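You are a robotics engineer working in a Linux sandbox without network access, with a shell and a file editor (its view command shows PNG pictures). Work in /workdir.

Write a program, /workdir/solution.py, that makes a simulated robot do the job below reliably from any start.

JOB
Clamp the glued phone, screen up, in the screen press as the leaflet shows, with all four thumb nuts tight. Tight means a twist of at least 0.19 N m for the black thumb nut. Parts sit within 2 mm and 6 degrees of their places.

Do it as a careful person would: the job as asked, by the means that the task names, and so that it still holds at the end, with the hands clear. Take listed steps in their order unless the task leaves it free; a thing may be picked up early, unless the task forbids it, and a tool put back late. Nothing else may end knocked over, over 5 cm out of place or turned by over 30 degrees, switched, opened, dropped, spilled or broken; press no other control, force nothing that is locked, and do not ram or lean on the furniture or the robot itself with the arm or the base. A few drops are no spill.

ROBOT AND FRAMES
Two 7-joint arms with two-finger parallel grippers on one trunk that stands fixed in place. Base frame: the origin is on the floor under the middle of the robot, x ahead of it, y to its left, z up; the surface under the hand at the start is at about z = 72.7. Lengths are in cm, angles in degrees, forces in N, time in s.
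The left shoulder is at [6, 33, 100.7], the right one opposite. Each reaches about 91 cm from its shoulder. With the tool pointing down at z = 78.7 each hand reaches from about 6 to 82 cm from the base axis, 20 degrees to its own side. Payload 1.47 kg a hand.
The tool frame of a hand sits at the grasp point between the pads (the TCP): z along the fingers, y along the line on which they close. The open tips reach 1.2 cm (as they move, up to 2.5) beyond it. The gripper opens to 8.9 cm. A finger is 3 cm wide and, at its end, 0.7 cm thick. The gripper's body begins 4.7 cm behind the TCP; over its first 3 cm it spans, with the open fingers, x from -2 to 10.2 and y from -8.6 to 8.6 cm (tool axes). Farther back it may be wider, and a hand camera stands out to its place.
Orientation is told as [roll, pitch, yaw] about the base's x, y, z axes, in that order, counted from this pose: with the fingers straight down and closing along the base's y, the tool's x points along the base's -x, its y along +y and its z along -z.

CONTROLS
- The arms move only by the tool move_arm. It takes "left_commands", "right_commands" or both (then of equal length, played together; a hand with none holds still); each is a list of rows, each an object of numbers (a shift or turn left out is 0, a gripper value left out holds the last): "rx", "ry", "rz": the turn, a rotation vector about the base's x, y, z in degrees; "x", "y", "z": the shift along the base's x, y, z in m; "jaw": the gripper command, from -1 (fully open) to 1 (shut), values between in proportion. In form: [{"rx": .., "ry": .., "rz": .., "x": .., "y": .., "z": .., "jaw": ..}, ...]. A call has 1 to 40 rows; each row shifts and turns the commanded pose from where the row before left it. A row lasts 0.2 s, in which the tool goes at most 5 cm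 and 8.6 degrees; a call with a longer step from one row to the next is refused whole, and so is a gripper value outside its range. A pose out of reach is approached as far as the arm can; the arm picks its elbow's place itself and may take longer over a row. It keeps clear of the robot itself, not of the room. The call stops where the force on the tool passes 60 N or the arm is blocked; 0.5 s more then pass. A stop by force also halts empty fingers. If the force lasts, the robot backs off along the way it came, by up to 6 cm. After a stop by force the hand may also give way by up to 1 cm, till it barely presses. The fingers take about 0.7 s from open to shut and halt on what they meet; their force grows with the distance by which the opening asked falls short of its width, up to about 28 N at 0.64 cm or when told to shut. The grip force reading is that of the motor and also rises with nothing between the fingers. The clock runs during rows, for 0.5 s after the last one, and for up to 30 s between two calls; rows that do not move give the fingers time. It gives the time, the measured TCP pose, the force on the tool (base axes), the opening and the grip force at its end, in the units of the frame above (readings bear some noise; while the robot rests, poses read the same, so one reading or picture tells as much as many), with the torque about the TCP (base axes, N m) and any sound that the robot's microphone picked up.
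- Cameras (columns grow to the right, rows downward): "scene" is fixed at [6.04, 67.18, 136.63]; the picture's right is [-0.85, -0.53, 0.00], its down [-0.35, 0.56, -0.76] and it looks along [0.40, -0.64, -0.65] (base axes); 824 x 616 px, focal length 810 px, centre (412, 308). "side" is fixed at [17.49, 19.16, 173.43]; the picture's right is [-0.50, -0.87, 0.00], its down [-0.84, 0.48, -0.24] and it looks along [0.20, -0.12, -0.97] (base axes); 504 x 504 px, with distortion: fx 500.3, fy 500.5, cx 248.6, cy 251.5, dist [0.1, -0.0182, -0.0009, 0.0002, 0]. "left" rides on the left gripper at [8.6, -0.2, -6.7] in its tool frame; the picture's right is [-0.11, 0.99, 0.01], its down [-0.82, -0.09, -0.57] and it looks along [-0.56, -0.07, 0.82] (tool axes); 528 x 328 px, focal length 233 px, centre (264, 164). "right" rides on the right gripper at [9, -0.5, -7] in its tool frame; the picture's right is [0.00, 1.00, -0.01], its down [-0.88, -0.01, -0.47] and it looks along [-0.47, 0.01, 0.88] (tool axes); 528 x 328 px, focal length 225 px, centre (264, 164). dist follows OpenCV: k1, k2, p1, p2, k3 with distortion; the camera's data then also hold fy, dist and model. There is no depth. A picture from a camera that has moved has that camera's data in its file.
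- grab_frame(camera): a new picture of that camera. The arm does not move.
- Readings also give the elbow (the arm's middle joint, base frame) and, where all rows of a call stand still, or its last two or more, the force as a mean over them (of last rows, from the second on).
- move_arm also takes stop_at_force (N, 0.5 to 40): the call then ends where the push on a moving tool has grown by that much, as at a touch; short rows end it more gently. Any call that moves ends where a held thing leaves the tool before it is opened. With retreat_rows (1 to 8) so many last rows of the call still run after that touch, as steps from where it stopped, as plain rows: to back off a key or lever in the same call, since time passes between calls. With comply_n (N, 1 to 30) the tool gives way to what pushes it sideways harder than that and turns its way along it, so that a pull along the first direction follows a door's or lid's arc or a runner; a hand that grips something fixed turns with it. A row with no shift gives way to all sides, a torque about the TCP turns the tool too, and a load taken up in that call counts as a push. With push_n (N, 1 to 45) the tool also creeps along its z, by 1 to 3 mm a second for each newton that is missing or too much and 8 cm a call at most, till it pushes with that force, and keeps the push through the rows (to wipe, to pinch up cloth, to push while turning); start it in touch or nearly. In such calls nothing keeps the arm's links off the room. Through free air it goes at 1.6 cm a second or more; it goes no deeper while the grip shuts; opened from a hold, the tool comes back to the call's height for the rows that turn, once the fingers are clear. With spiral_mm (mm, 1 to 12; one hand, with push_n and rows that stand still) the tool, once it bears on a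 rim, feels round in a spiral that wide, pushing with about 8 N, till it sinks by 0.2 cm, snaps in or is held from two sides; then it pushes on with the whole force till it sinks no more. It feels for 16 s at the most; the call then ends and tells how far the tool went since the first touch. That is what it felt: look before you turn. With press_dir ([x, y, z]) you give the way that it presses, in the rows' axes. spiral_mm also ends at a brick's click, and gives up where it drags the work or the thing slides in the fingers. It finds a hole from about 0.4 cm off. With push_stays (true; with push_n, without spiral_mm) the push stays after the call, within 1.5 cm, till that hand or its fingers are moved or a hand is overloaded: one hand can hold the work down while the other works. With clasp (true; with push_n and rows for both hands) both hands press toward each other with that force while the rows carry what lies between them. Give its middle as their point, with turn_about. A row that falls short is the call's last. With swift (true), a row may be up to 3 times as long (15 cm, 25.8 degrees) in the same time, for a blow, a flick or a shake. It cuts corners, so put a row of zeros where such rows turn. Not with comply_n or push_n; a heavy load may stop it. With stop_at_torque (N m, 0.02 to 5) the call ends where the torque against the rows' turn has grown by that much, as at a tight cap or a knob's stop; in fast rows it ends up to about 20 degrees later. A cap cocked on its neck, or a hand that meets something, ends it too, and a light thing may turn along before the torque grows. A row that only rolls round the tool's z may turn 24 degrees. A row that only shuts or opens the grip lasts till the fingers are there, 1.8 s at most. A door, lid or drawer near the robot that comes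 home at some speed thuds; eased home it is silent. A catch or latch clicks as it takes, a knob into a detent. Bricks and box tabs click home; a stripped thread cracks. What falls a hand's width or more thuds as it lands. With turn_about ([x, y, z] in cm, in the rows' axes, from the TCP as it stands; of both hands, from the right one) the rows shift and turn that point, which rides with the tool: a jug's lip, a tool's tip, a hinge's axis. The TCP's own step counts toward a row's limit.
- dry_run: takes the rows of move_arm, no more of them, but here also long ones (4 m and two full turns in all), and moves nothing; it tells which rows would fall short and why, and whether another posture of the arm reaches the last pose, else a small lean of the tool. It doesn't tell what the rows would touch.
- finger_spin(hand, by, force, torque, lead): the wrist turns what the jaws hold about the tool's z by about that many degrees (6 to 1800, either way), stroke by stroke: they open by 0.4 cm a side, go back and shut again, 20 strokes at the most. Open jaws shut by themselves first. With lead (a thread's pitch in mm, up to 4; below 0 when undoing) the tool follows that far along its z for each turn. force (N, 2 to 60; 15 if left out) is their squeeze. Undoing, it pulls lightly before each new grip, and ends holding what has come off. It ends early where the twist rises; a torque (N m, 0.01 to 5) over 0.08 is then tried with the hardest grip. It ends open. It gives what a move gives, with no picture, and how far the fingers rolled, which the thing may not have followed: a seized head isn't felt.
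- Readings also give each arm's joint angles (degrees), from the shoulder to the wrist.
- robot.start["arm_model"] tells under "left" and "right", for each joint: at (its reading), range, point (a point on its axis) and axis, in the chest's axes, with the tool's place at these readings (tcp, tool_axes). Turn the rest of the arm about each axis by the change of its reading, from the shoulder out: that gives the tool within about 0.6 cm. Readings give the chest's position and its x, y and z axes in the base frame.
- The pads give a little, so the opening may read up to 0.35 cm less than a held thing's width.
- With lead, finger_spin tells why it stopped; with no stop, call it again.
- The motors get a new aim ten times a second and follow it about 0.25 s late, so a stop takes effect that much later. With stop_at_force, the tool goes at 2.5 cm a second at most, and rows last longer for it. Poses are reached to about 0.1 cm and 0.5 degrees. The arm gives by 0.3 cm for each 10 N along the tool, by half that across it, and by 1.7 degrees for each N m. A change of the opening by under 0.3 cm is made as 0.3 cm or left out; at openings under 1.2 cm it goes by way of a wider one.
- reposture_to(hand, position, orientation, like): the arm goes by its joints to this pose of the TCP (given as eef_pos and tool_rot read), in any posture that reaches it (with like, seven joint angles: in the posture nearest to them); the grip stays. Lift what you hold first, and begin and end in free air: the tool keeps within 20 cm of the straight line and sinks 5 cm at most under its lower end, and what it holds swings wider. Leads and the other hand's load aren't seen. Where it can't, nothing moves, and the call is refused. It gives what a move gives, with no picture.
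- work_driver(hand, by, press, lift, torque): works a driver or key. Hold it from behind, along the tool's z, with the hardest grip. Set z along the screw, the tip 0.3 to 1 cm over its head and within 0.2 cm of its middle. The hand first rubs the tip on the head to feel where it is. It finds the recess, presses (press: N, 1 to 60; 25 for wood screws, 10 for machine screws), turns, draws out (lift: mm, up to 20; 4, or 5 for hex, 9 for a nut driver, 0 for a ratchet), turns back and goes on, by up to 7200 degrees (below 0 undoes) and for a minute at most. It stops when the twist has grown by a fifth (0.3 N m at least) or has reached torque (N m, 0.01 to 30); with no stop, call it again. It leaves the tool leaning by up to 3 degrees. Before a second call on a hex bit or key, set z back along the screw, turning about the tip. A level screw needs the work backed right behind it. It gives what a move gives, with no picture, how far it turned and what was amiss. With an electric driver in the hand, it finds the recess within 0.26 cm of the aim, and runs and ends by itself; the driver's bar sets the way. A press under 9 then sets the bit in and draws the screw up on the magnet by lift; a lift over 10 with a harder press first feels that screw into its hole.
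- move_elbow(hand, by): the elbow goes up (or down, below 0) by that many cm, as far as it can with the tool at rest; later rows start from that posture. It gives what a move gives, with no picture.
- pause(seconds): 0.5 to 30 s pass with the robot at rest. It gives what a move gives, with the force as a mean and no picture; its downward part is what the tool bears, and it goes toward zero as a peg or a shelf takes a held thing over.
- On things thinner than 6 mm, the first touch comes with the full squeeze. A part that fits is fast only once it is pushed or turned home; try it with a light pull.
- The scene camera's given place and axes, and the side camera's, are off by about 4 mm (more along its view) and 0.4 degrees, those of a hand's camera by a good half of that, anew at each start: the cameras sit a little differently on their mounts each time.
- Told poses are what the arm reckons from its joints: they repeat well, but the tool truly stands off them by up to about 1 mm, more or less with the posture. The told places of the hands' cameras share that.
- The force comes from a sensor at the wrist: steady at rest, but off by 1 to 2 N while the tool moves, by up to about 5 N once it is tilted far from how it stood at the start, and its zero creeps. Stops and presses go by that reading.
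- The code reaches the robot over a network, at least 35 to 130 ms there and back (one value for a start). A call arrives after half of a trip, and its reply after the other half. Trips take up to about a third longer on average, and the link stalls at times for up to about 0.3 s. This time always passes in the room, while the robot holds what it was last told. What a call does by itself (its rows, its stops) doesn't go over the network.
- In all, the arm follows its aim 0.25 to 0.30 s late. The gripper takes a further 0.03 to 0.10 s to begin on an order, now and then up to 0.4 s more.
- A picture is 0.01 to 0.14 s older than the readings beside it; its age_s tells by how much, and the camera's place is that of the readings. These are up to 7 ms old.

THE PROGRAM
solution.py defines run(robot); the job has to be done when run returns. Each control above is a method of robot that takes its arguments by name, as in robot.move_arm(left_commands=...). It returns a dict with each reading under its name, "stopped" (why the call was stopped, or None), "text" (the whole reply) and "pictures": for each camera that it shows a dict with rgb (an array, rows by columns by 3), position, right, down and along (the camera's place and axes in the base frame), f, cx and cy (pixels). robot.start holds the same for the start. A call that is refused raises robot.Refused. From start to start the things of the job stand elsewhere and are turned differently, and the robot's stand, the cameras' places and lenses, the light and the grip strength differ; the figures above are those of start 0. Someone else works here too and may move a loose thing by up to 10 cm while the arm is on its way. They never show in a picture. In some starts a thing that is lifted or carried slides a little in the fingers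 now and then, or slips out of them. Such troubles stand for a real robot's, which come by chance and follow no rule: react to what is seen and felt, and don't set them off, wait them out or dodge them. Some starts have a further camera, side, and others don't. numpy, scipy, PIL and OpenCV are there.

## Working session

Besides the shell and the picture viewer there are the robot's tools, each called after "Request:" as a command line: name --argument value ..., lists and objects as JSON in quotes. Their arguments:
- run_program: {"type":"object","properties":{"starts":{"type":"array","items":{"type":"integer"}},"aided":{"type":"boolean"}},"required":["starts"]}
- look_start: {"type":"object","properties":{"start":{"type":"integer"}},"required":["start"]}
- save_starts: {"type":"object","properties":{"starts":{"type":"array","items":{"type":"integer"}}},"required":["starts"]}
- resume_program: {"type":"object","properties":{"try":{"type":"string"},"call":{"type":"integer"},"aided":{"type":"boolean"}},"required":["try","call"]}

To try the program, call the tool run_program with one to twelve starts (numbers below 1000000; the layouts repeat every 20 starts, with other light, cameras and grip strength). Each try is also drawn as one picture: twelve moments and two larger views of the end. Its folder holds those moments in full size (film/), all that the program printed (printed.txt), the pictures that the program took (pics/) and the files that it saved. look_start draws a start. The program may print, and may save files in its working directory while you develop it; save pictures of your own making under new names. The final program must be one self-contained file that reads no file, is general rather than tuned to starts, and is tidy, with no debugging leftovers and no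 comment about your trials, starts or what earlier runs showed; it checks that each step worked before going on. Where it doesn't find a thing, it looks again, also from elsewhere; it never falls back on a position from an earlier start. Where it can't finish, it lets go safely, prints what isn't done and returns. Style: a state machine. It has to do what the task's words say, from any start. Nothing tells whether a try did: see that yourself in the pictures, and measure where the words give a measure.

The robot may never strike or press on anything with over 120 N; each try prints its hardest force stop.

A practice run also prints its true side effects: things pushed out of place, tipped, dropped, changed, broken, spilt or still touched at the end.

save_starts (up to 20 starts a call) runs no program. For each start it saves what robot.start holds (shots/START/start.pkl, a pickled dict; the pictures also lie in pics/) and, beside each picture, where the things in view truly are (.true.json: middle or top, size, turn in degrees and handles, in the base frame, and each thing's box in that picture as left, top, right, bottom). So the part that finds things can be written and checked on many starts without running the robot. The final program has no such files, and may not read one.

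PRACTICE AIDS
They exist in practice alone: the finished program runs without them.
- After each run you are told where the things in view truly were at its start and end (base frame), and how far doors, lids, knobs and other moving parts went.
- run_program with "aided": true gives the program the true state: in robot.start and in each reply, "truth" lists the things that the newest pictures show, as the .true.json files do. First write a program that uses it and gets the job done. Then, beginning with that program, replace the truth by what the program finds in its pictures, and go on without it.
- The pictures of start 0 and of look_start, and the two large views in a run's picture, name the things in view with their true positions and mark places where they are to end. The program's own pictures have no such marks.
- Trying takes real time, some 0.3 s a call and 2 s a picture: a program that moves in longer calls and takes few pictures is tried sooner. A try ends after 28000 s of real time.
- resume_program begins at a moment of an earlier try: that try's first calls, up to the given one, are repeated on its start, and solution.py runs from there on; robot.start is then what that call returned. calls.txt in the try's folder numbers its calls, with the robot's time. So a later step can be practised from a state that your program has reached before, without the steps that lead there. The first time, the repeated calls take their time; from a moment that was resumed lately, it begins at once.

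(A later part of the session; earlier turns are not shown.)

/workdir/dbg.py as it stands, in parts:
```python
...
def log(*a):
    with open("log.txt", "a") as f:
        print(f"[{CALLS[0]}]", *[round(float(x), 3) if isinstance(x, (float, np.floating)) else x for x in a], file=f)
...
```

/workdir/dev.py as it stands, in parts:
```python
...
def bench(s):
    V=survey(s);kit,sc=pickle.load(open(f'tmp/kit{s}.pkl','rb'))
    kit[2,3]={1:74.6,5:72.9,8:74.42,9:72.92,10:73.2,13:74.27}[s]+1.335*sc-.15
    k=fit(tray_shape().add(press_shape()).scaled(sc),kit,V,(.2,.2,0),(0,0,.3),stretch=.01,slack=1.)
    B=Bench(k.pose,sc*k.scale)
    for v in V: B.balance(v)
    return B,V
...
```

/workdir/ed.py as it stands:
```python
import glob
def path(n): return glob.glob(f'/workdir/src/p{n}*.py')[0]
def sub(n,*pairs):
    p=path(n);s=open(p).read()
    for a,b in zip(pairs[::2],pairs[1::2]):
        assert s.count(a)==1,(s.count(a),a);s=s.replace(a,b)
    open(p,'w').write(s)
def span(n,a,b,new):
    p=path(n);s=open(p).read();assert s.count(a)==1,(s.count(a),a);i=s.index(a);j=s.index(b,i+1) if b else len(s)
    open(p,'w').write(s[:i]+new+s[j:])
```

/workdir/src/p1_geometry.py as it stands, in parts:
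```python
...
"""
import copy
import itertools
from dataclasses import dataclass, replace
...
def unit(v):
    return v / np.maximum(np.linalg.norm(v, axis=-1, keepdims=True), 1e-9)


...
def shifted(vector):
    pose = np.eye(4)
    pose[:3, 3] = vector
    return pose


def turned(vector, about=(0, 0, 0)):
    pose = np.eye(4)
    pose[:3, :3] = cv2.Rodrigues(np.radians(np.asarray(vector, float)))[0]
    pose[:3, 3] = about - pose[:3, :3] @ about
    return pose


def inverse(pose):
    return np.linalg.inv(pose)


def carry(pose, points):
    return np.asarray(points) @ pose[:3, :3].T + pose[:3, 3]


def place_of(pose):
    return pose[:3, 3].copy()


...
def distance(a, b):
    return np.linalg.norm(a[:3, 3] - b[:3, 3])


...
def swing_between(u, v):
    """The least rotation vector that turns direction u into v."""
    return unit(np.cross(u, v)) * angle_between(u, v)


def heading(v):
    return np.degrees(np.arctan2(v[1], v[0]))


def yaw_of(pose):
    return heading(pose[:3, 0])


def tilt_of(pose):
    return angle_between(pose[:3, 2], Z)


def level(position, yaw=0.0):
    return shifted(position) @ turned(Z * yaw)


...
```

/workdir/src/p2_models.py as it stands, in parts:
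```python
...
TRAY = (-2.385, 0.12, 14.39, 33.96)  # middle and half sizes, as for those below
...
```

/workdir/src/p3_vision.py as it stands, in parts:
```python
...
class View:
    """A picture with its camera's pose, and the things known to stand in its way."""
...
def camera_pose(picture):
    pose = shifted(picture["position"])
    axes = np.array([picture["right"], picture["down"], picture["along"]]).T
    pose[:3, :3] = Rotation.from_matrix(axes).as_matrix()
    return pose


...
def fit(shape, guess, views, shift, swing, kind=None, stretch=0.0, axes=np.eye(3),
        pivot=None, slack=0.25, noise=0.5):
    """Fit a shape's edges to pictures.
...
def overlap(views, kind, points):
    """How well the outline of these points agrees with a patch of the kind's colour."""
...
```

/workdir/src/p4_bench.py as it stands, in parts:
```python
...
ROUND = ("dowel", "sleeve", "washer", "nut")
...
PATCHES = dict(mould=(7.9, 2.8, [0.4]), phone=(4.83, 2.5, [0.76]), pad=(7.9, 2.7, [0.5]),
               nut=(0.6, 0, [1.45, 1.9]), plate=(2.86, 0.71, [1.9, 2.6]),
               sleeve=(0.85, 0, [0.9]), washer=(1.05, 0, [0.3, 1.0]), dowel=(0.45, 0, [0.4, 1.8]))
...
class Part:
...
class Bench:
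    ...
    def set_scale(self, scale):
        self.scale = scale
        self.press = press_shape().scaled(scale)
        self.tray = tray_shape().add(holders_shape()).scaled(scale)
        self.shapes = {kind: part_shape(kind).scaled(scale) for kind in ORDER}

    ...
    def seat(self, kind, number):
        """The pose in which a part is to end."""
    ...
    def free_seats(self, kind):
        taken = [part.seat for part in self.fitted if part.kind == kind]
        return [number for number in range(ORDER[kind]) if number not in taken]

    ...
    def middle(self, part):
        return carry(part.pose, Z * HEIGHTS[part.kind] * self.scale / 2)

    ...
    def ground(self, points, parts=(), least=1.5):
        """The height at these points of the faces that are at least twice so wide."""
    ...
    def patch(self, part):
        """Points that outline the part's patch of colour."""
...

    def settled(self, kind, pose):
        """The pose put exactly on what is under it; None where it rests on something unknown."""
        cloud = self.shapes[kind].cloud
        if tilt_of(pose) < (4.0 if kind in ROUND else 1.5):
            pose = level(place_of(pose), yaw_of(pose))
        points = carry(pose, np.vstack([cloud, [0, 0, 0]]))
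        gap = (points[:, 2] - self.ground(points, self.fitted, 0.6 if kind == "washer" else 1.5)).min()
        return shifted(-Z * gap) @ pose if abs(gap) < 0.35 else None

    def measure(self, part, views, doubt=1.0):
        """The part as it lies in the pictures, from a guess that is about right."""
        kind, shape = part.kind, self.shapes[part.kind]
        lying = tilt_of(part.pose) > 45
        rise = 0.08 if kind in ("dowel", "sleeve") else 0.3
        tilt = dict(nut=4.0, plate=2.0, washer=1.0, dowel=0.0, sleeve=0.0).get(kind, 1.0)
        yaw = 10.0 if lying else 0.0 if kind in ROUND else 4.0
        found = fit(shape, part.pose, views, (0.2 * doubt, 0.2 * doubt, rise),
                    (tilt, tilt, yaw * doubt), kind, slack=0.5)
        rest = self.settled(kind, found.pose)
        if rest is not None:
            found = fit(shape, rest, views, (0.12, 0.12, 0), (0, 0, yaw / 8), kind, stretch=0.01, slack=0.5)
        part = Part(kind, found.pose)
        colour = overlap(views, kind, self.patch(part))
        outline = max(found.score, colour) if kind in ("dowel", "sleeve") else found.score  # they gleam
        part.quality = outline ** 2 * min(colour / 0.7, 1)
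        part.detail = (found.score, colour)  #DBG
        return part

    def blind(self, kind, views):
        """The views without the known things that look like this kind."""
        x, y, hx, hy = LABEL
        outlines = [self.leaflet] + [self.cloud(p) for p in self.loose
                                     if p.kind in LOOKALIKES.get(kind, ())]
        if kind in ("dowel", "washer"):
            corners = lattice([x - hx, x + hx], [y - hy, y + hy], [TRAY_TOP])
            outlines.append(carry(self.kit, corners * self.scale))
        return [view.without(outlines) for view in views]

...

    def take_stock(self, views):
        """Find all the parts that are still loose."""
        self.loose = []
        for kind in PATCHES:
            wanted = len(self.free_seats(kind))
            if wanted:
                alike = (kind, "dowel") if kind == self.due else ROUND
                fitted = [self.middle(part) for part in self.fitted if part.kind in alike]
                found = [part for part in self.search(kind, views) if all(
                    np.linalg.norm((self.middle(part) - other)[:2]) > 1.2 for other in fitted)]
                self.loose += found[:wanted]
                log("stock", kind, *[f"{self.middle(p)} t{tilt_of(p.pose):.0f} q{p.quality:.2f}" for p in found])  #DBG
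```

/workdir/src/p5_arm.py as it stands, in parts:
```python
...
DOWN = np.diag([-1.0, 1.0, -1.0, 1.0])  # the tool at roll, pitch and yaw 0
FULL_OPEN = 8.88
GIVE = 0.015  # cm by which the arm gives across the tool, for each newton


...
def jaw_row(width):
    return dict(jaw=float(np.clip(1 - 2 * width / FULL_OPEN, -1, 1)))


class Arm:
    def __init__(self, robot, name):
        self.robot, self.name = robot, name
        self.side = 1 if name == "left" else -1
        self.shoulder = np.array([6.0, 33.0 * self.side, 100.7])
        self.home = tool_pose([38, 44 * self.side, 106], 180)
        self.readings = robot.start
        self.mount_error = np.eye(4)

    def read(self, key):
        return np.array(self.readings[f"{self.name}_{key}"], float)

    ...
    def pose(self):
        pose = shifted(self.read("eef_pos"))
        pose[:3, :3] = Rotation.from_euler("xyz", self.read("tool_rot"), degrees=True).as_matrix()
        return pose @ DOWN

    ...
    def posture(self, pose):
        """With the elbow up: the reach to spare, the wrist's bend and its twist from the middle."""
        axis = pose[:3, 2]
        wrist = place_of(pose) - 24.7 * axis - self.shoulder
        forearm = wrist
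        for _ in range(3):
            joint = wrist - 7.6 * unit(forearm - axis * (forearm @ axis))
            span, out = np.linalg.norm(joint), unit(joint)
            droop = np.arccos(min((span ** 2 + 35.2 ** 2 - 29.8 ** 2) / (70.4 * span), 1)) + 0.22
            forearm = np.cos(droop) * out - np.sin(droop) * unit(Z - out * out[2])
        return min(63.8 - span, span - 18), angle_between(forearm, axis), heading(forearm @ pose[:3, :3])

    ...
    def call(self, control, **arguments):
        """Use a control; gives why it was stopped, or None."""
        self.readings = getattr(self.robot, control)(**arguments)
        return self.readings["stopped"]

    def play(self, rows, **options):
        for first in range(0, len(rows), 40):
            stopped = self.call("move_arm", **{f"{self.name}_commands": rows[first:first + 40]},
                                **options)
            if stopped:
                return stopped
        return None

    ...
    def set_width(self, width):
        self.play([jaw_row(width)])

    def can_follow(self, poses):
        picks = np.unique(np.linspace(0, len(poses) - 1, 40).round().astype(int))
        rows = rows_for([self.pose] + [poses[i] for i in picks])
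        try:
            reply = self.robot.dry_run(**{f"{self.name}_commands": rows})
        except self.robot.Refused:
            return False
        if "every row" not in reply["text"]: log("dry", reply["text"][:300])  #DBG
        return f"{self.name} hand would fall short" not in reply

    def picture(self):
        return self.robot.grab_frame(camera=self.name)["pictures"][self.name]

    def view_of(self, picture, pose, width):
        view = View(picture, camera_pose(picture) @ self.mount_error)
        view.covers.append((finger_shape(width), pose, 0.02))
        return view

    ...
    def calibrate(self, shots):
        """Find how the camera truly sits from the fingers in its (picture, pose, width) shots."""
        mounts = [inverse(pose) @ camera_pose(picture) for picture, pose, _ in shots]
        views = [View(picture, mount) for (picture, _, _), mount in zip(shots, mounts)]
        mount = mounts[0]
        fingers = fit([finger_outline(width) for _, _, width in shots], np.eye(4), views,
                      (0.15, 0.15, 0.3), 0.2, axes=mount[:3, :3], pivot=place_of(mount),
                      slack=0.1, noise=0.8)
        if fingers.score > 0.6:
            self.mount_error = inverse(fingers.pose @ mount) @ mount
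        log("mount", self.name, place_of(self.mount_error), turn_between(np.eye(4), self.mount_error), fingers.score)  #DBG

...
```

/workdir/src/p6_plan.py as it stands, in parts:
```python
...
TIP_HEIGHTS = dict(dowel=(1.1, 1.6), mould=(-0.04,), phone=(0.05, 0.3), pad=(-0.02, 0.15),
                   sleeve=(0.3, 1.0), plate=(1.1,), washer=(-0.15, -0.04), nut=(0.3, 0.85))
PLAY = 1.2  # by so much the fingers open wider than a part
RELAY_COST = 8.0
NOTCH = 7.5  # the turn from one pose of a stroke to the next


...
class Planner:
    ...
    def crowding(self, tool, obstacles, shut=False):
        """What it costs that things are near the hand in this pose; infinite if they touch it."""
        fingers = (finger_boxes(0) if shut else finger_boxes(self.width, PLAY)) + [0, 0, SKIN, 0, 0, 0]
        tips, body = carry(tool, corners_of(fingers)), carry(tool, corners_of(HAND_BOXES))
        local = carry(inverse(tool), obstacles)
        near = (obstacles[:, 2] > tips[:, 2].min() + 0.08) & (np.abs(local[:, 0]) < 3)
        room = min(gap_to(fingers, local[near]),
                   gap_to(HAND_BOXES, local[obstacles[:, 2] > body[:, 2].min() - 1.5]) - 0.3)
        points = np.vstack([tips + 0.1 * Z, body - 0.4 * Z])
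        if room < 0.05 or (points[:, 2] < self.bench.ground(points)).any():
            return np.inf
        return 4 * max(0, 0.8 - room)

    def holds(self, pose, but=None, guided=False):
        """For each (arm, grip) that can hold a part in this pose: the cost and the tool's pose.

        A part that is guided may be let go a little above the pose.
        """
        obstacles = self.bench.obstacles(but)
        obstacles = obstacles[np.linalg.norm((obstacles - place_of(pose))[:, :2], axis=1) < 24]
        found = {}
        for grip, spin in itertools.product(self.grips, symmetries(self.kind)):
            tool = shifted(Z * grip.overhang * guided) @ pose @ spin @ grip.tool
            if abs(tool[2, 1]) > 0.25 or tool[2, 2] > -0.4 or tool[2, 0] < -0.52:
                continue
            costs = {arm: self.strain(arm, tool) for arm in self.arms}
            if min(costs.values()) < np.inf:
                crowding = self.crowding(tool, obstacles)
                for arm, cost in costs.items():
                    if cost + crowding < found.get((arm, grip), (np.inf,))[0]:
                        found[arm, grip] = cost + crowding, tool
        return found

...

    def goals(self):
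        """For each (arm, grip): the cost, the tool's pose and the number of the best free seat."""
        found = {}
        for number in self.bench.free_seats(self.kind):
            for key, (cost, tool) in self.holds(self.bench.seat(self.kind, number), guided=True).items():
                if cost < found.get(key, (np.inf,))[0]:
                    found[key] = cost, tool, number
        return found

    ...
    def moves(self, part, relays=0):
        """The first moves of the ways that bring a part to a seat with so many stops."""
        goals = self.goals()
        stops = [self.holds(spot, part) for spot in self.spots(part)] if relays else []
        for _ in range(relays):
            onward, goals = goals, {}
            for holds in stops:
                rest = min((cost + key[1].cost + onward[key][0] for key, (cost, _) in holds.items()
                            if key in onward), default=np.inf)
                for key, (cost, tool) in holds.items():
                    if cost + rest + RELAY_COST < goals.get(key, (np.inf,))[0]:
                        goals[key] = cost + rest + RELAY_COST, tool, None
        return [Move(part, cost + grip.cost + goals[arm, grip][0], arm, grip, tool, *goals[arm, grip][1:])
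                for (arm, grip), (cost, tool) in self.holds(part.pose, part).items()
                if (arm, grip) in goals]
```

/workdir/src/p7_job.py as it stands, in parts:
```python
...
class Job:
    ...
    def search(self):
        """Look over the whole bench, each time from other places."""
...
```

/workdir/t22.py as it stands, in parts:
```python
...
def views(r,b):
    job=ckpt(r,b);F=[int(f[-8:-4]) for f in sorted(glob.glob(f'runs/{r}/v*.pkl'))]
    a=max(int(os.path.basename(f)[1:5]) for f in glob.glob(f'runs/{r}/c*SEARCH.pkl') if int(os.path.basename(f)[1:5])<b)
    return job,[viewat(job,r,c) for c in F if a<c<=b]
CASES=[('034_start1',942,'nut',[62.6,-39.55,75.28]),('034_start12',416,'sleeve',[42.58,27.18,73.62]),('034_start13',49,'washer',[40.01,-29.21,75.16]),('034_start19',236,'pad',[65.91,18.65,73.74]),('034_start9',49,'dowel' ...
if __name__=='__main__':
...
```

View /workdir/tmp/m.png

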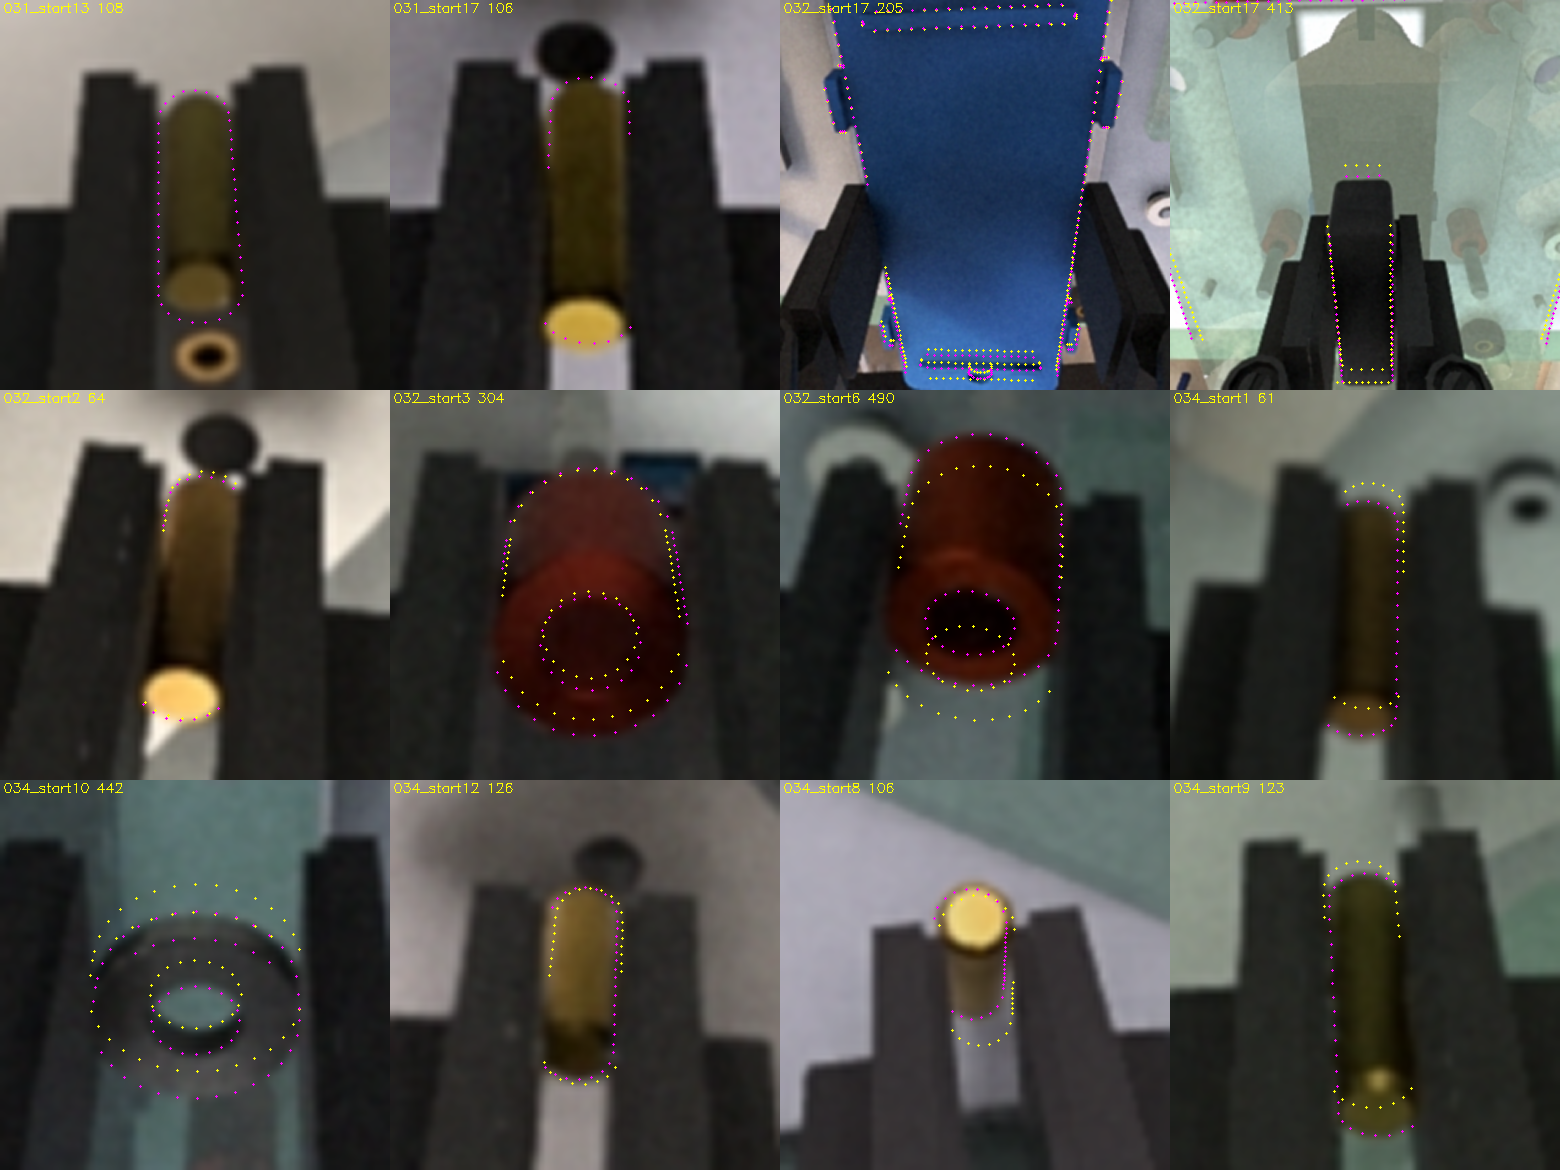

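```bash
cd /workdir && sed -n 280,296p src/p7_job.py && sed -n 60,104p src/p1_geometry.py && python - <<'E'
from ed import *
# ---- arm
sub(5,'''        self.mount_error = np.eye(4)
''','''        self.mount_error = np.eye(4)
        self.offset = np.zeros(3)  # of the tool from where the joints put it
        self.lost = False  # whether a thing has left the fingers since they last moved
''','''        pose = shifted(self.read("eef_pos"))
''','''        pose = shifted(self.read("eef_pos") + self.offset)
''','''        return self.readings["stopped"]
''','''        self.lost |= "left the tool" in (self.readings["stopped"] or "")
        return self.readings["stopped"]
''','''        self.play([jaw_row(width)])
''','''        self.play([jaw_row(width)])
        self.lost = False

    def tuck_elbow(self):
        """Raise the elbow where it has swung far aside, above all outward, into the room."""
        out = unit(carry(self.pose, -Z * HAND_LENGTH) - self.shoulder)
        elbow, up = self.read("elbow") - self.shoulder, unit(Z - out * out[2])
        swing = self.side * np.degrees(np.arctan2(np.cross(up, out) @ elbow, up @ elbow))
        if not -40 < swing < 15:
            before = self.pose  #DBG
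            with contextlib.suppress(self.robot.Refused):
                self.call("move_elbow", hand=self.name, by=20)
            elbow = self.read("elbow") - self.shoulder; log("tuck", self.name, round(swing), round(self.side * np.degrees(np.arctan2(np.cross(up, out) @ elbow, up @ elbow))), distance(before, self.pose))  #DBG
''',"place_of(pose) - 24.7 * axis - self.shoulder","place_of(pose) - HAND_LENGTH * axis - self.shoulder",
"FULL_OPEN = 8.88\n","FULL_OPEN = 8.88\nHAND_LENGTH = 24.7  # from the TCP to the wrist\n",
"View(picture, camera_pose(picture) @ self.mount_error)","View(picture, shifted(self.offset) @ camera_pose(picture) @ self.mount_error)",
"[inverse(pose) @ camera_pose(picture) for","[inverse(pose) @ shifted(self.offset) @ camera_pose(picture) for")
sub(1,"import copy\n","import contextlib\nimport copy\n")
# ---- planner
sub(6,"washer=(-0.15, -0.04)","washer=(-0.35, -0.04)",
'''        if room < 0.05 or (points[:, 2] < self.bench.ground(points)).any():
            return np.inf
''','''        wrist = carry(inverse(self.bench.kit) @ tool, -Z * HAND_LENGTH)
        if (room < 0.05 or (points[:, 2] < self.bench.ground(points)).any()
                or abs(wrist[1]) > TRAY[3] + OVERREACH):
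            return np.inf
''',"RELAY_COST = 8.0\n","RELAY_COST = 8.0\nOVERREACH = 16  # the wrist goes no farther beyond the tray's ends, where the room is unknown\n",
'''    def goals(self):''','''    def goals(self, part):''',
"self.holds(self.bench.seat(self.kind, number), guided=True)","self.holds(self.bench.seat(self.kind, number), part, True)",
"goals = self.goals()","goals = self.goals(part)","def holds(self, pose, but=None, guided=False):","def holds(self, pose, but, guided=False):")
# ---- bench
span(4,"    def settled(self","    def blind(",'''    def settled(self, kind, pose):
        """The pose put exactly on what is under it; None where it rests on something unknown."""
        shape = self.shapes[kind]
        if kind in ("dowel", "sleeve", "washer") and tilt_of(pose) > 135:  # both ends are alike
            pose = pose @ turned(X * 180, shape.middle)
        if tilt_of(pose) < (4.0 if kind in ROUND else 1.5):
            pose = level(place_of(pose), yaw_of(pose))
        elif abs(tilt_of(pose) - 90) < 5:
            pose = turned(swing_between(pose[:3, 2], pose[:3, 2] * [1, 1, 0]), carry(pose, shape.middle)) @ pose
        points = carry(pose, np.vstack([shape.cloud, [0, 0, 0]]))
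        pegs = kind == "washer" and tilt_of(pose) < 1
        gap = (points[:, 2] - self.ground(points, self.fitted, 0.6 if pegs else 1.5)).min()
        return shifted(-Z * gap) @ pose if abs(gap) < 0.35 else None

    def measure(self, part, views, doubt=1.0):
        """The part as it lies in the pictures, from a guess that is about right."""
        kind, shape, slant = part.kind, self.shapes[part.kind], tilt_of(part.pose)
        askew = abs(slant - 90 * round(slant / 90)) > 3
        tilt = 4.0 if askew else dict(nut=4.0, plate=2.0, dowel=0.0, sleeve=0.0).get(kind, 1.0)
        yaw = 4.0 if kind not in ROUND else 10.0 if slant > 20 else 0.0
        found = fit(shape, part.pose, views, (0.2 * doubt, 0.2 * doubt, 0.3 if tilt else 0.08),
                    (tilt, tilt, yaw * doubt), kind, slack=0.5)
        rest = self.settled(kind, found.pose)
        if rest is not None:
            found = fit(shape, rest, views, (0.12, 0.12, 0), (0, 0, yaw / 8), kind, stretch=0.01, slack=0.5)
        part = Part(kind, found.pose)
        colour = overlap(views, kind, self.patch(part))
        outline = max(found.score, colour) if kind in ("dowel", "sleeve") else found.score  # they gleam
        part.quality = outline ** 2 * min(colour / 0.7, 1)
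        part.detail = (found.score, colour)  #DBG
        return part

''')
span(4,"    def take_stock(",None,'''    def take_stock(self, views):
        """Find all the parts that are still loose; one that is due may lie any way."""
        self.loose = []
        for kind in filter(self.free_seats, PATCHES):
            alike = (kind, "dowel") if kind == self.due else ROUND
            fitted = [self.middle(part) for part in self.fitted if part.kind in alike]
            for thorough in (False, True):
                found = [part for part in self.search(kind, views, thorough) if all(
                    np.linalg.norm((self.middle(part) - other)[:2]) > 1.2 for other in fitted)]
                log("stock", kind, *[f"{self.middle(p)} t{tilt_of(p.pose):.0f} q{p.quality:.2f}" for p in found])  #DBG
                if kind != self.due or len(found) >= len(self.free_seats(kind)):
                    break
            self.loose += found[:len(self.free_seats(kind))]


''')
E
cat > t26.py <<'E'
from t22 import *
ims=[];L=[]
for r,b,k in [('034_start4',c,'washer') for c in (463,540,585,604,623)]+[('034_start9',156,'dowel'),('034_start9',432,'sleeve'),('034_start14',719,'nut'),('034_start4',194,'phone'),('034_start19',236,'pad')]:
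    job,V=views(r,b);B=job.bench;B.set_scale(B.scale)
    order=list(PATCHES);B.loose=[p for p in B.loose if order.index(p.kind)<order.index(k)]
    t=time.time();F=B.search(k,V,True);print(r,b,k,round(time.time()-t,1),*[f"{B.middle(p)} t{tilt_of(p.pose):.0f} h{heading(p.pose[:3,2]):.0f} q{p.quality:.2f}" for p in F])
E
python t26.py
```

```text
        for way in (0 * X, -4 * X + 3 * Y, -4 * X - 3 * Y):
            self.travel(shifted(way) @ start)
            if kind not in ROUND:
                self.arm.set_width(FULL_OPEN)
            view = self.look()
            if not self.sight_press(view, part.pose, part):
                continue
            seat = shifted(Z * height) @ bench.seat(kind, part.seat)
            doubt = dict(nut=(0.03, 0.03, 0.3), pad=(0.4, 0.3, 0)).get(kind, (0.2, 0.2, 0))
            found = fit(bench.shapes[kind], seat, [view], doubt, 1.0, kind)
            log("check", kind, place_of(found.pose) - place_of(seat), turn_between(seat, found.pose), found.score, self.arm.readings["t"])  #DBG
            if found.score > (0.78 if kind == "pad" else 0.62) and distance(found.pose, seat) < leeway:
                return True
        return False

    # ------------------------------------------------------------ states



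def distance(a, b):
    return np.linalg.norm(a[:3, 3] - b[:3, 3])


def angle_between(u, v):
    return np.degrees(np.arccos(np.clip(u @ v, -1, 1)))


def swing_between(u, v):
    """The least rotation vector that turns direction u into v."""
    return unit(np.cross(u, v)) * angle_between(u, v)


def heading(v):
    return np.degrees(np.arctan2(v[1], v[0]))


def yaw_of(pose):
    return heading(pose[:3, 0])


def tilt_of(pose):
    return angle_between(pose[:3, 2], Z)


def level(position, yaw=0.0):
    return shifted(position) @ turned(Z * yaw)


def compass(count):
    """So many level unit vectors, evenly spread."""
    a = np.arange(count) * 2 * np.pi / count
    return np.c_[np.cos(a), np.sin(a), 0 * a]


def spread(low, high, step):
    return np.linspace(low, high, int(np.ceil((high - low) / step)) + 1)


def lattice(*axes):
    return np.stack(np.meshgrid(*axes, indexing="ij"), -1).reshape(-1, len(axes))

Traceback (most recent call last):
  File "/workdir/t26.py", line 4, in <module>
    job,V=views(r,b);B=job.bench;B.set_scale(B.scale)
          ~~~~~^^^^^
  File "/workdir/t22.py", line 5, in views
    return job,[viewat(job,r,c) for c in F if a<c<=b]
                ~~~~~~^^^^^^^^^
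  File "/workdir/dev.py", line 60, in viewat
    return job.bench.balance(a.view_of(p,a.pose,a.width))
                                         ^^^^^^
  File "<string>", line 984, in pose
AttributeError: 'Arm' object has no attribute 'offset'
```

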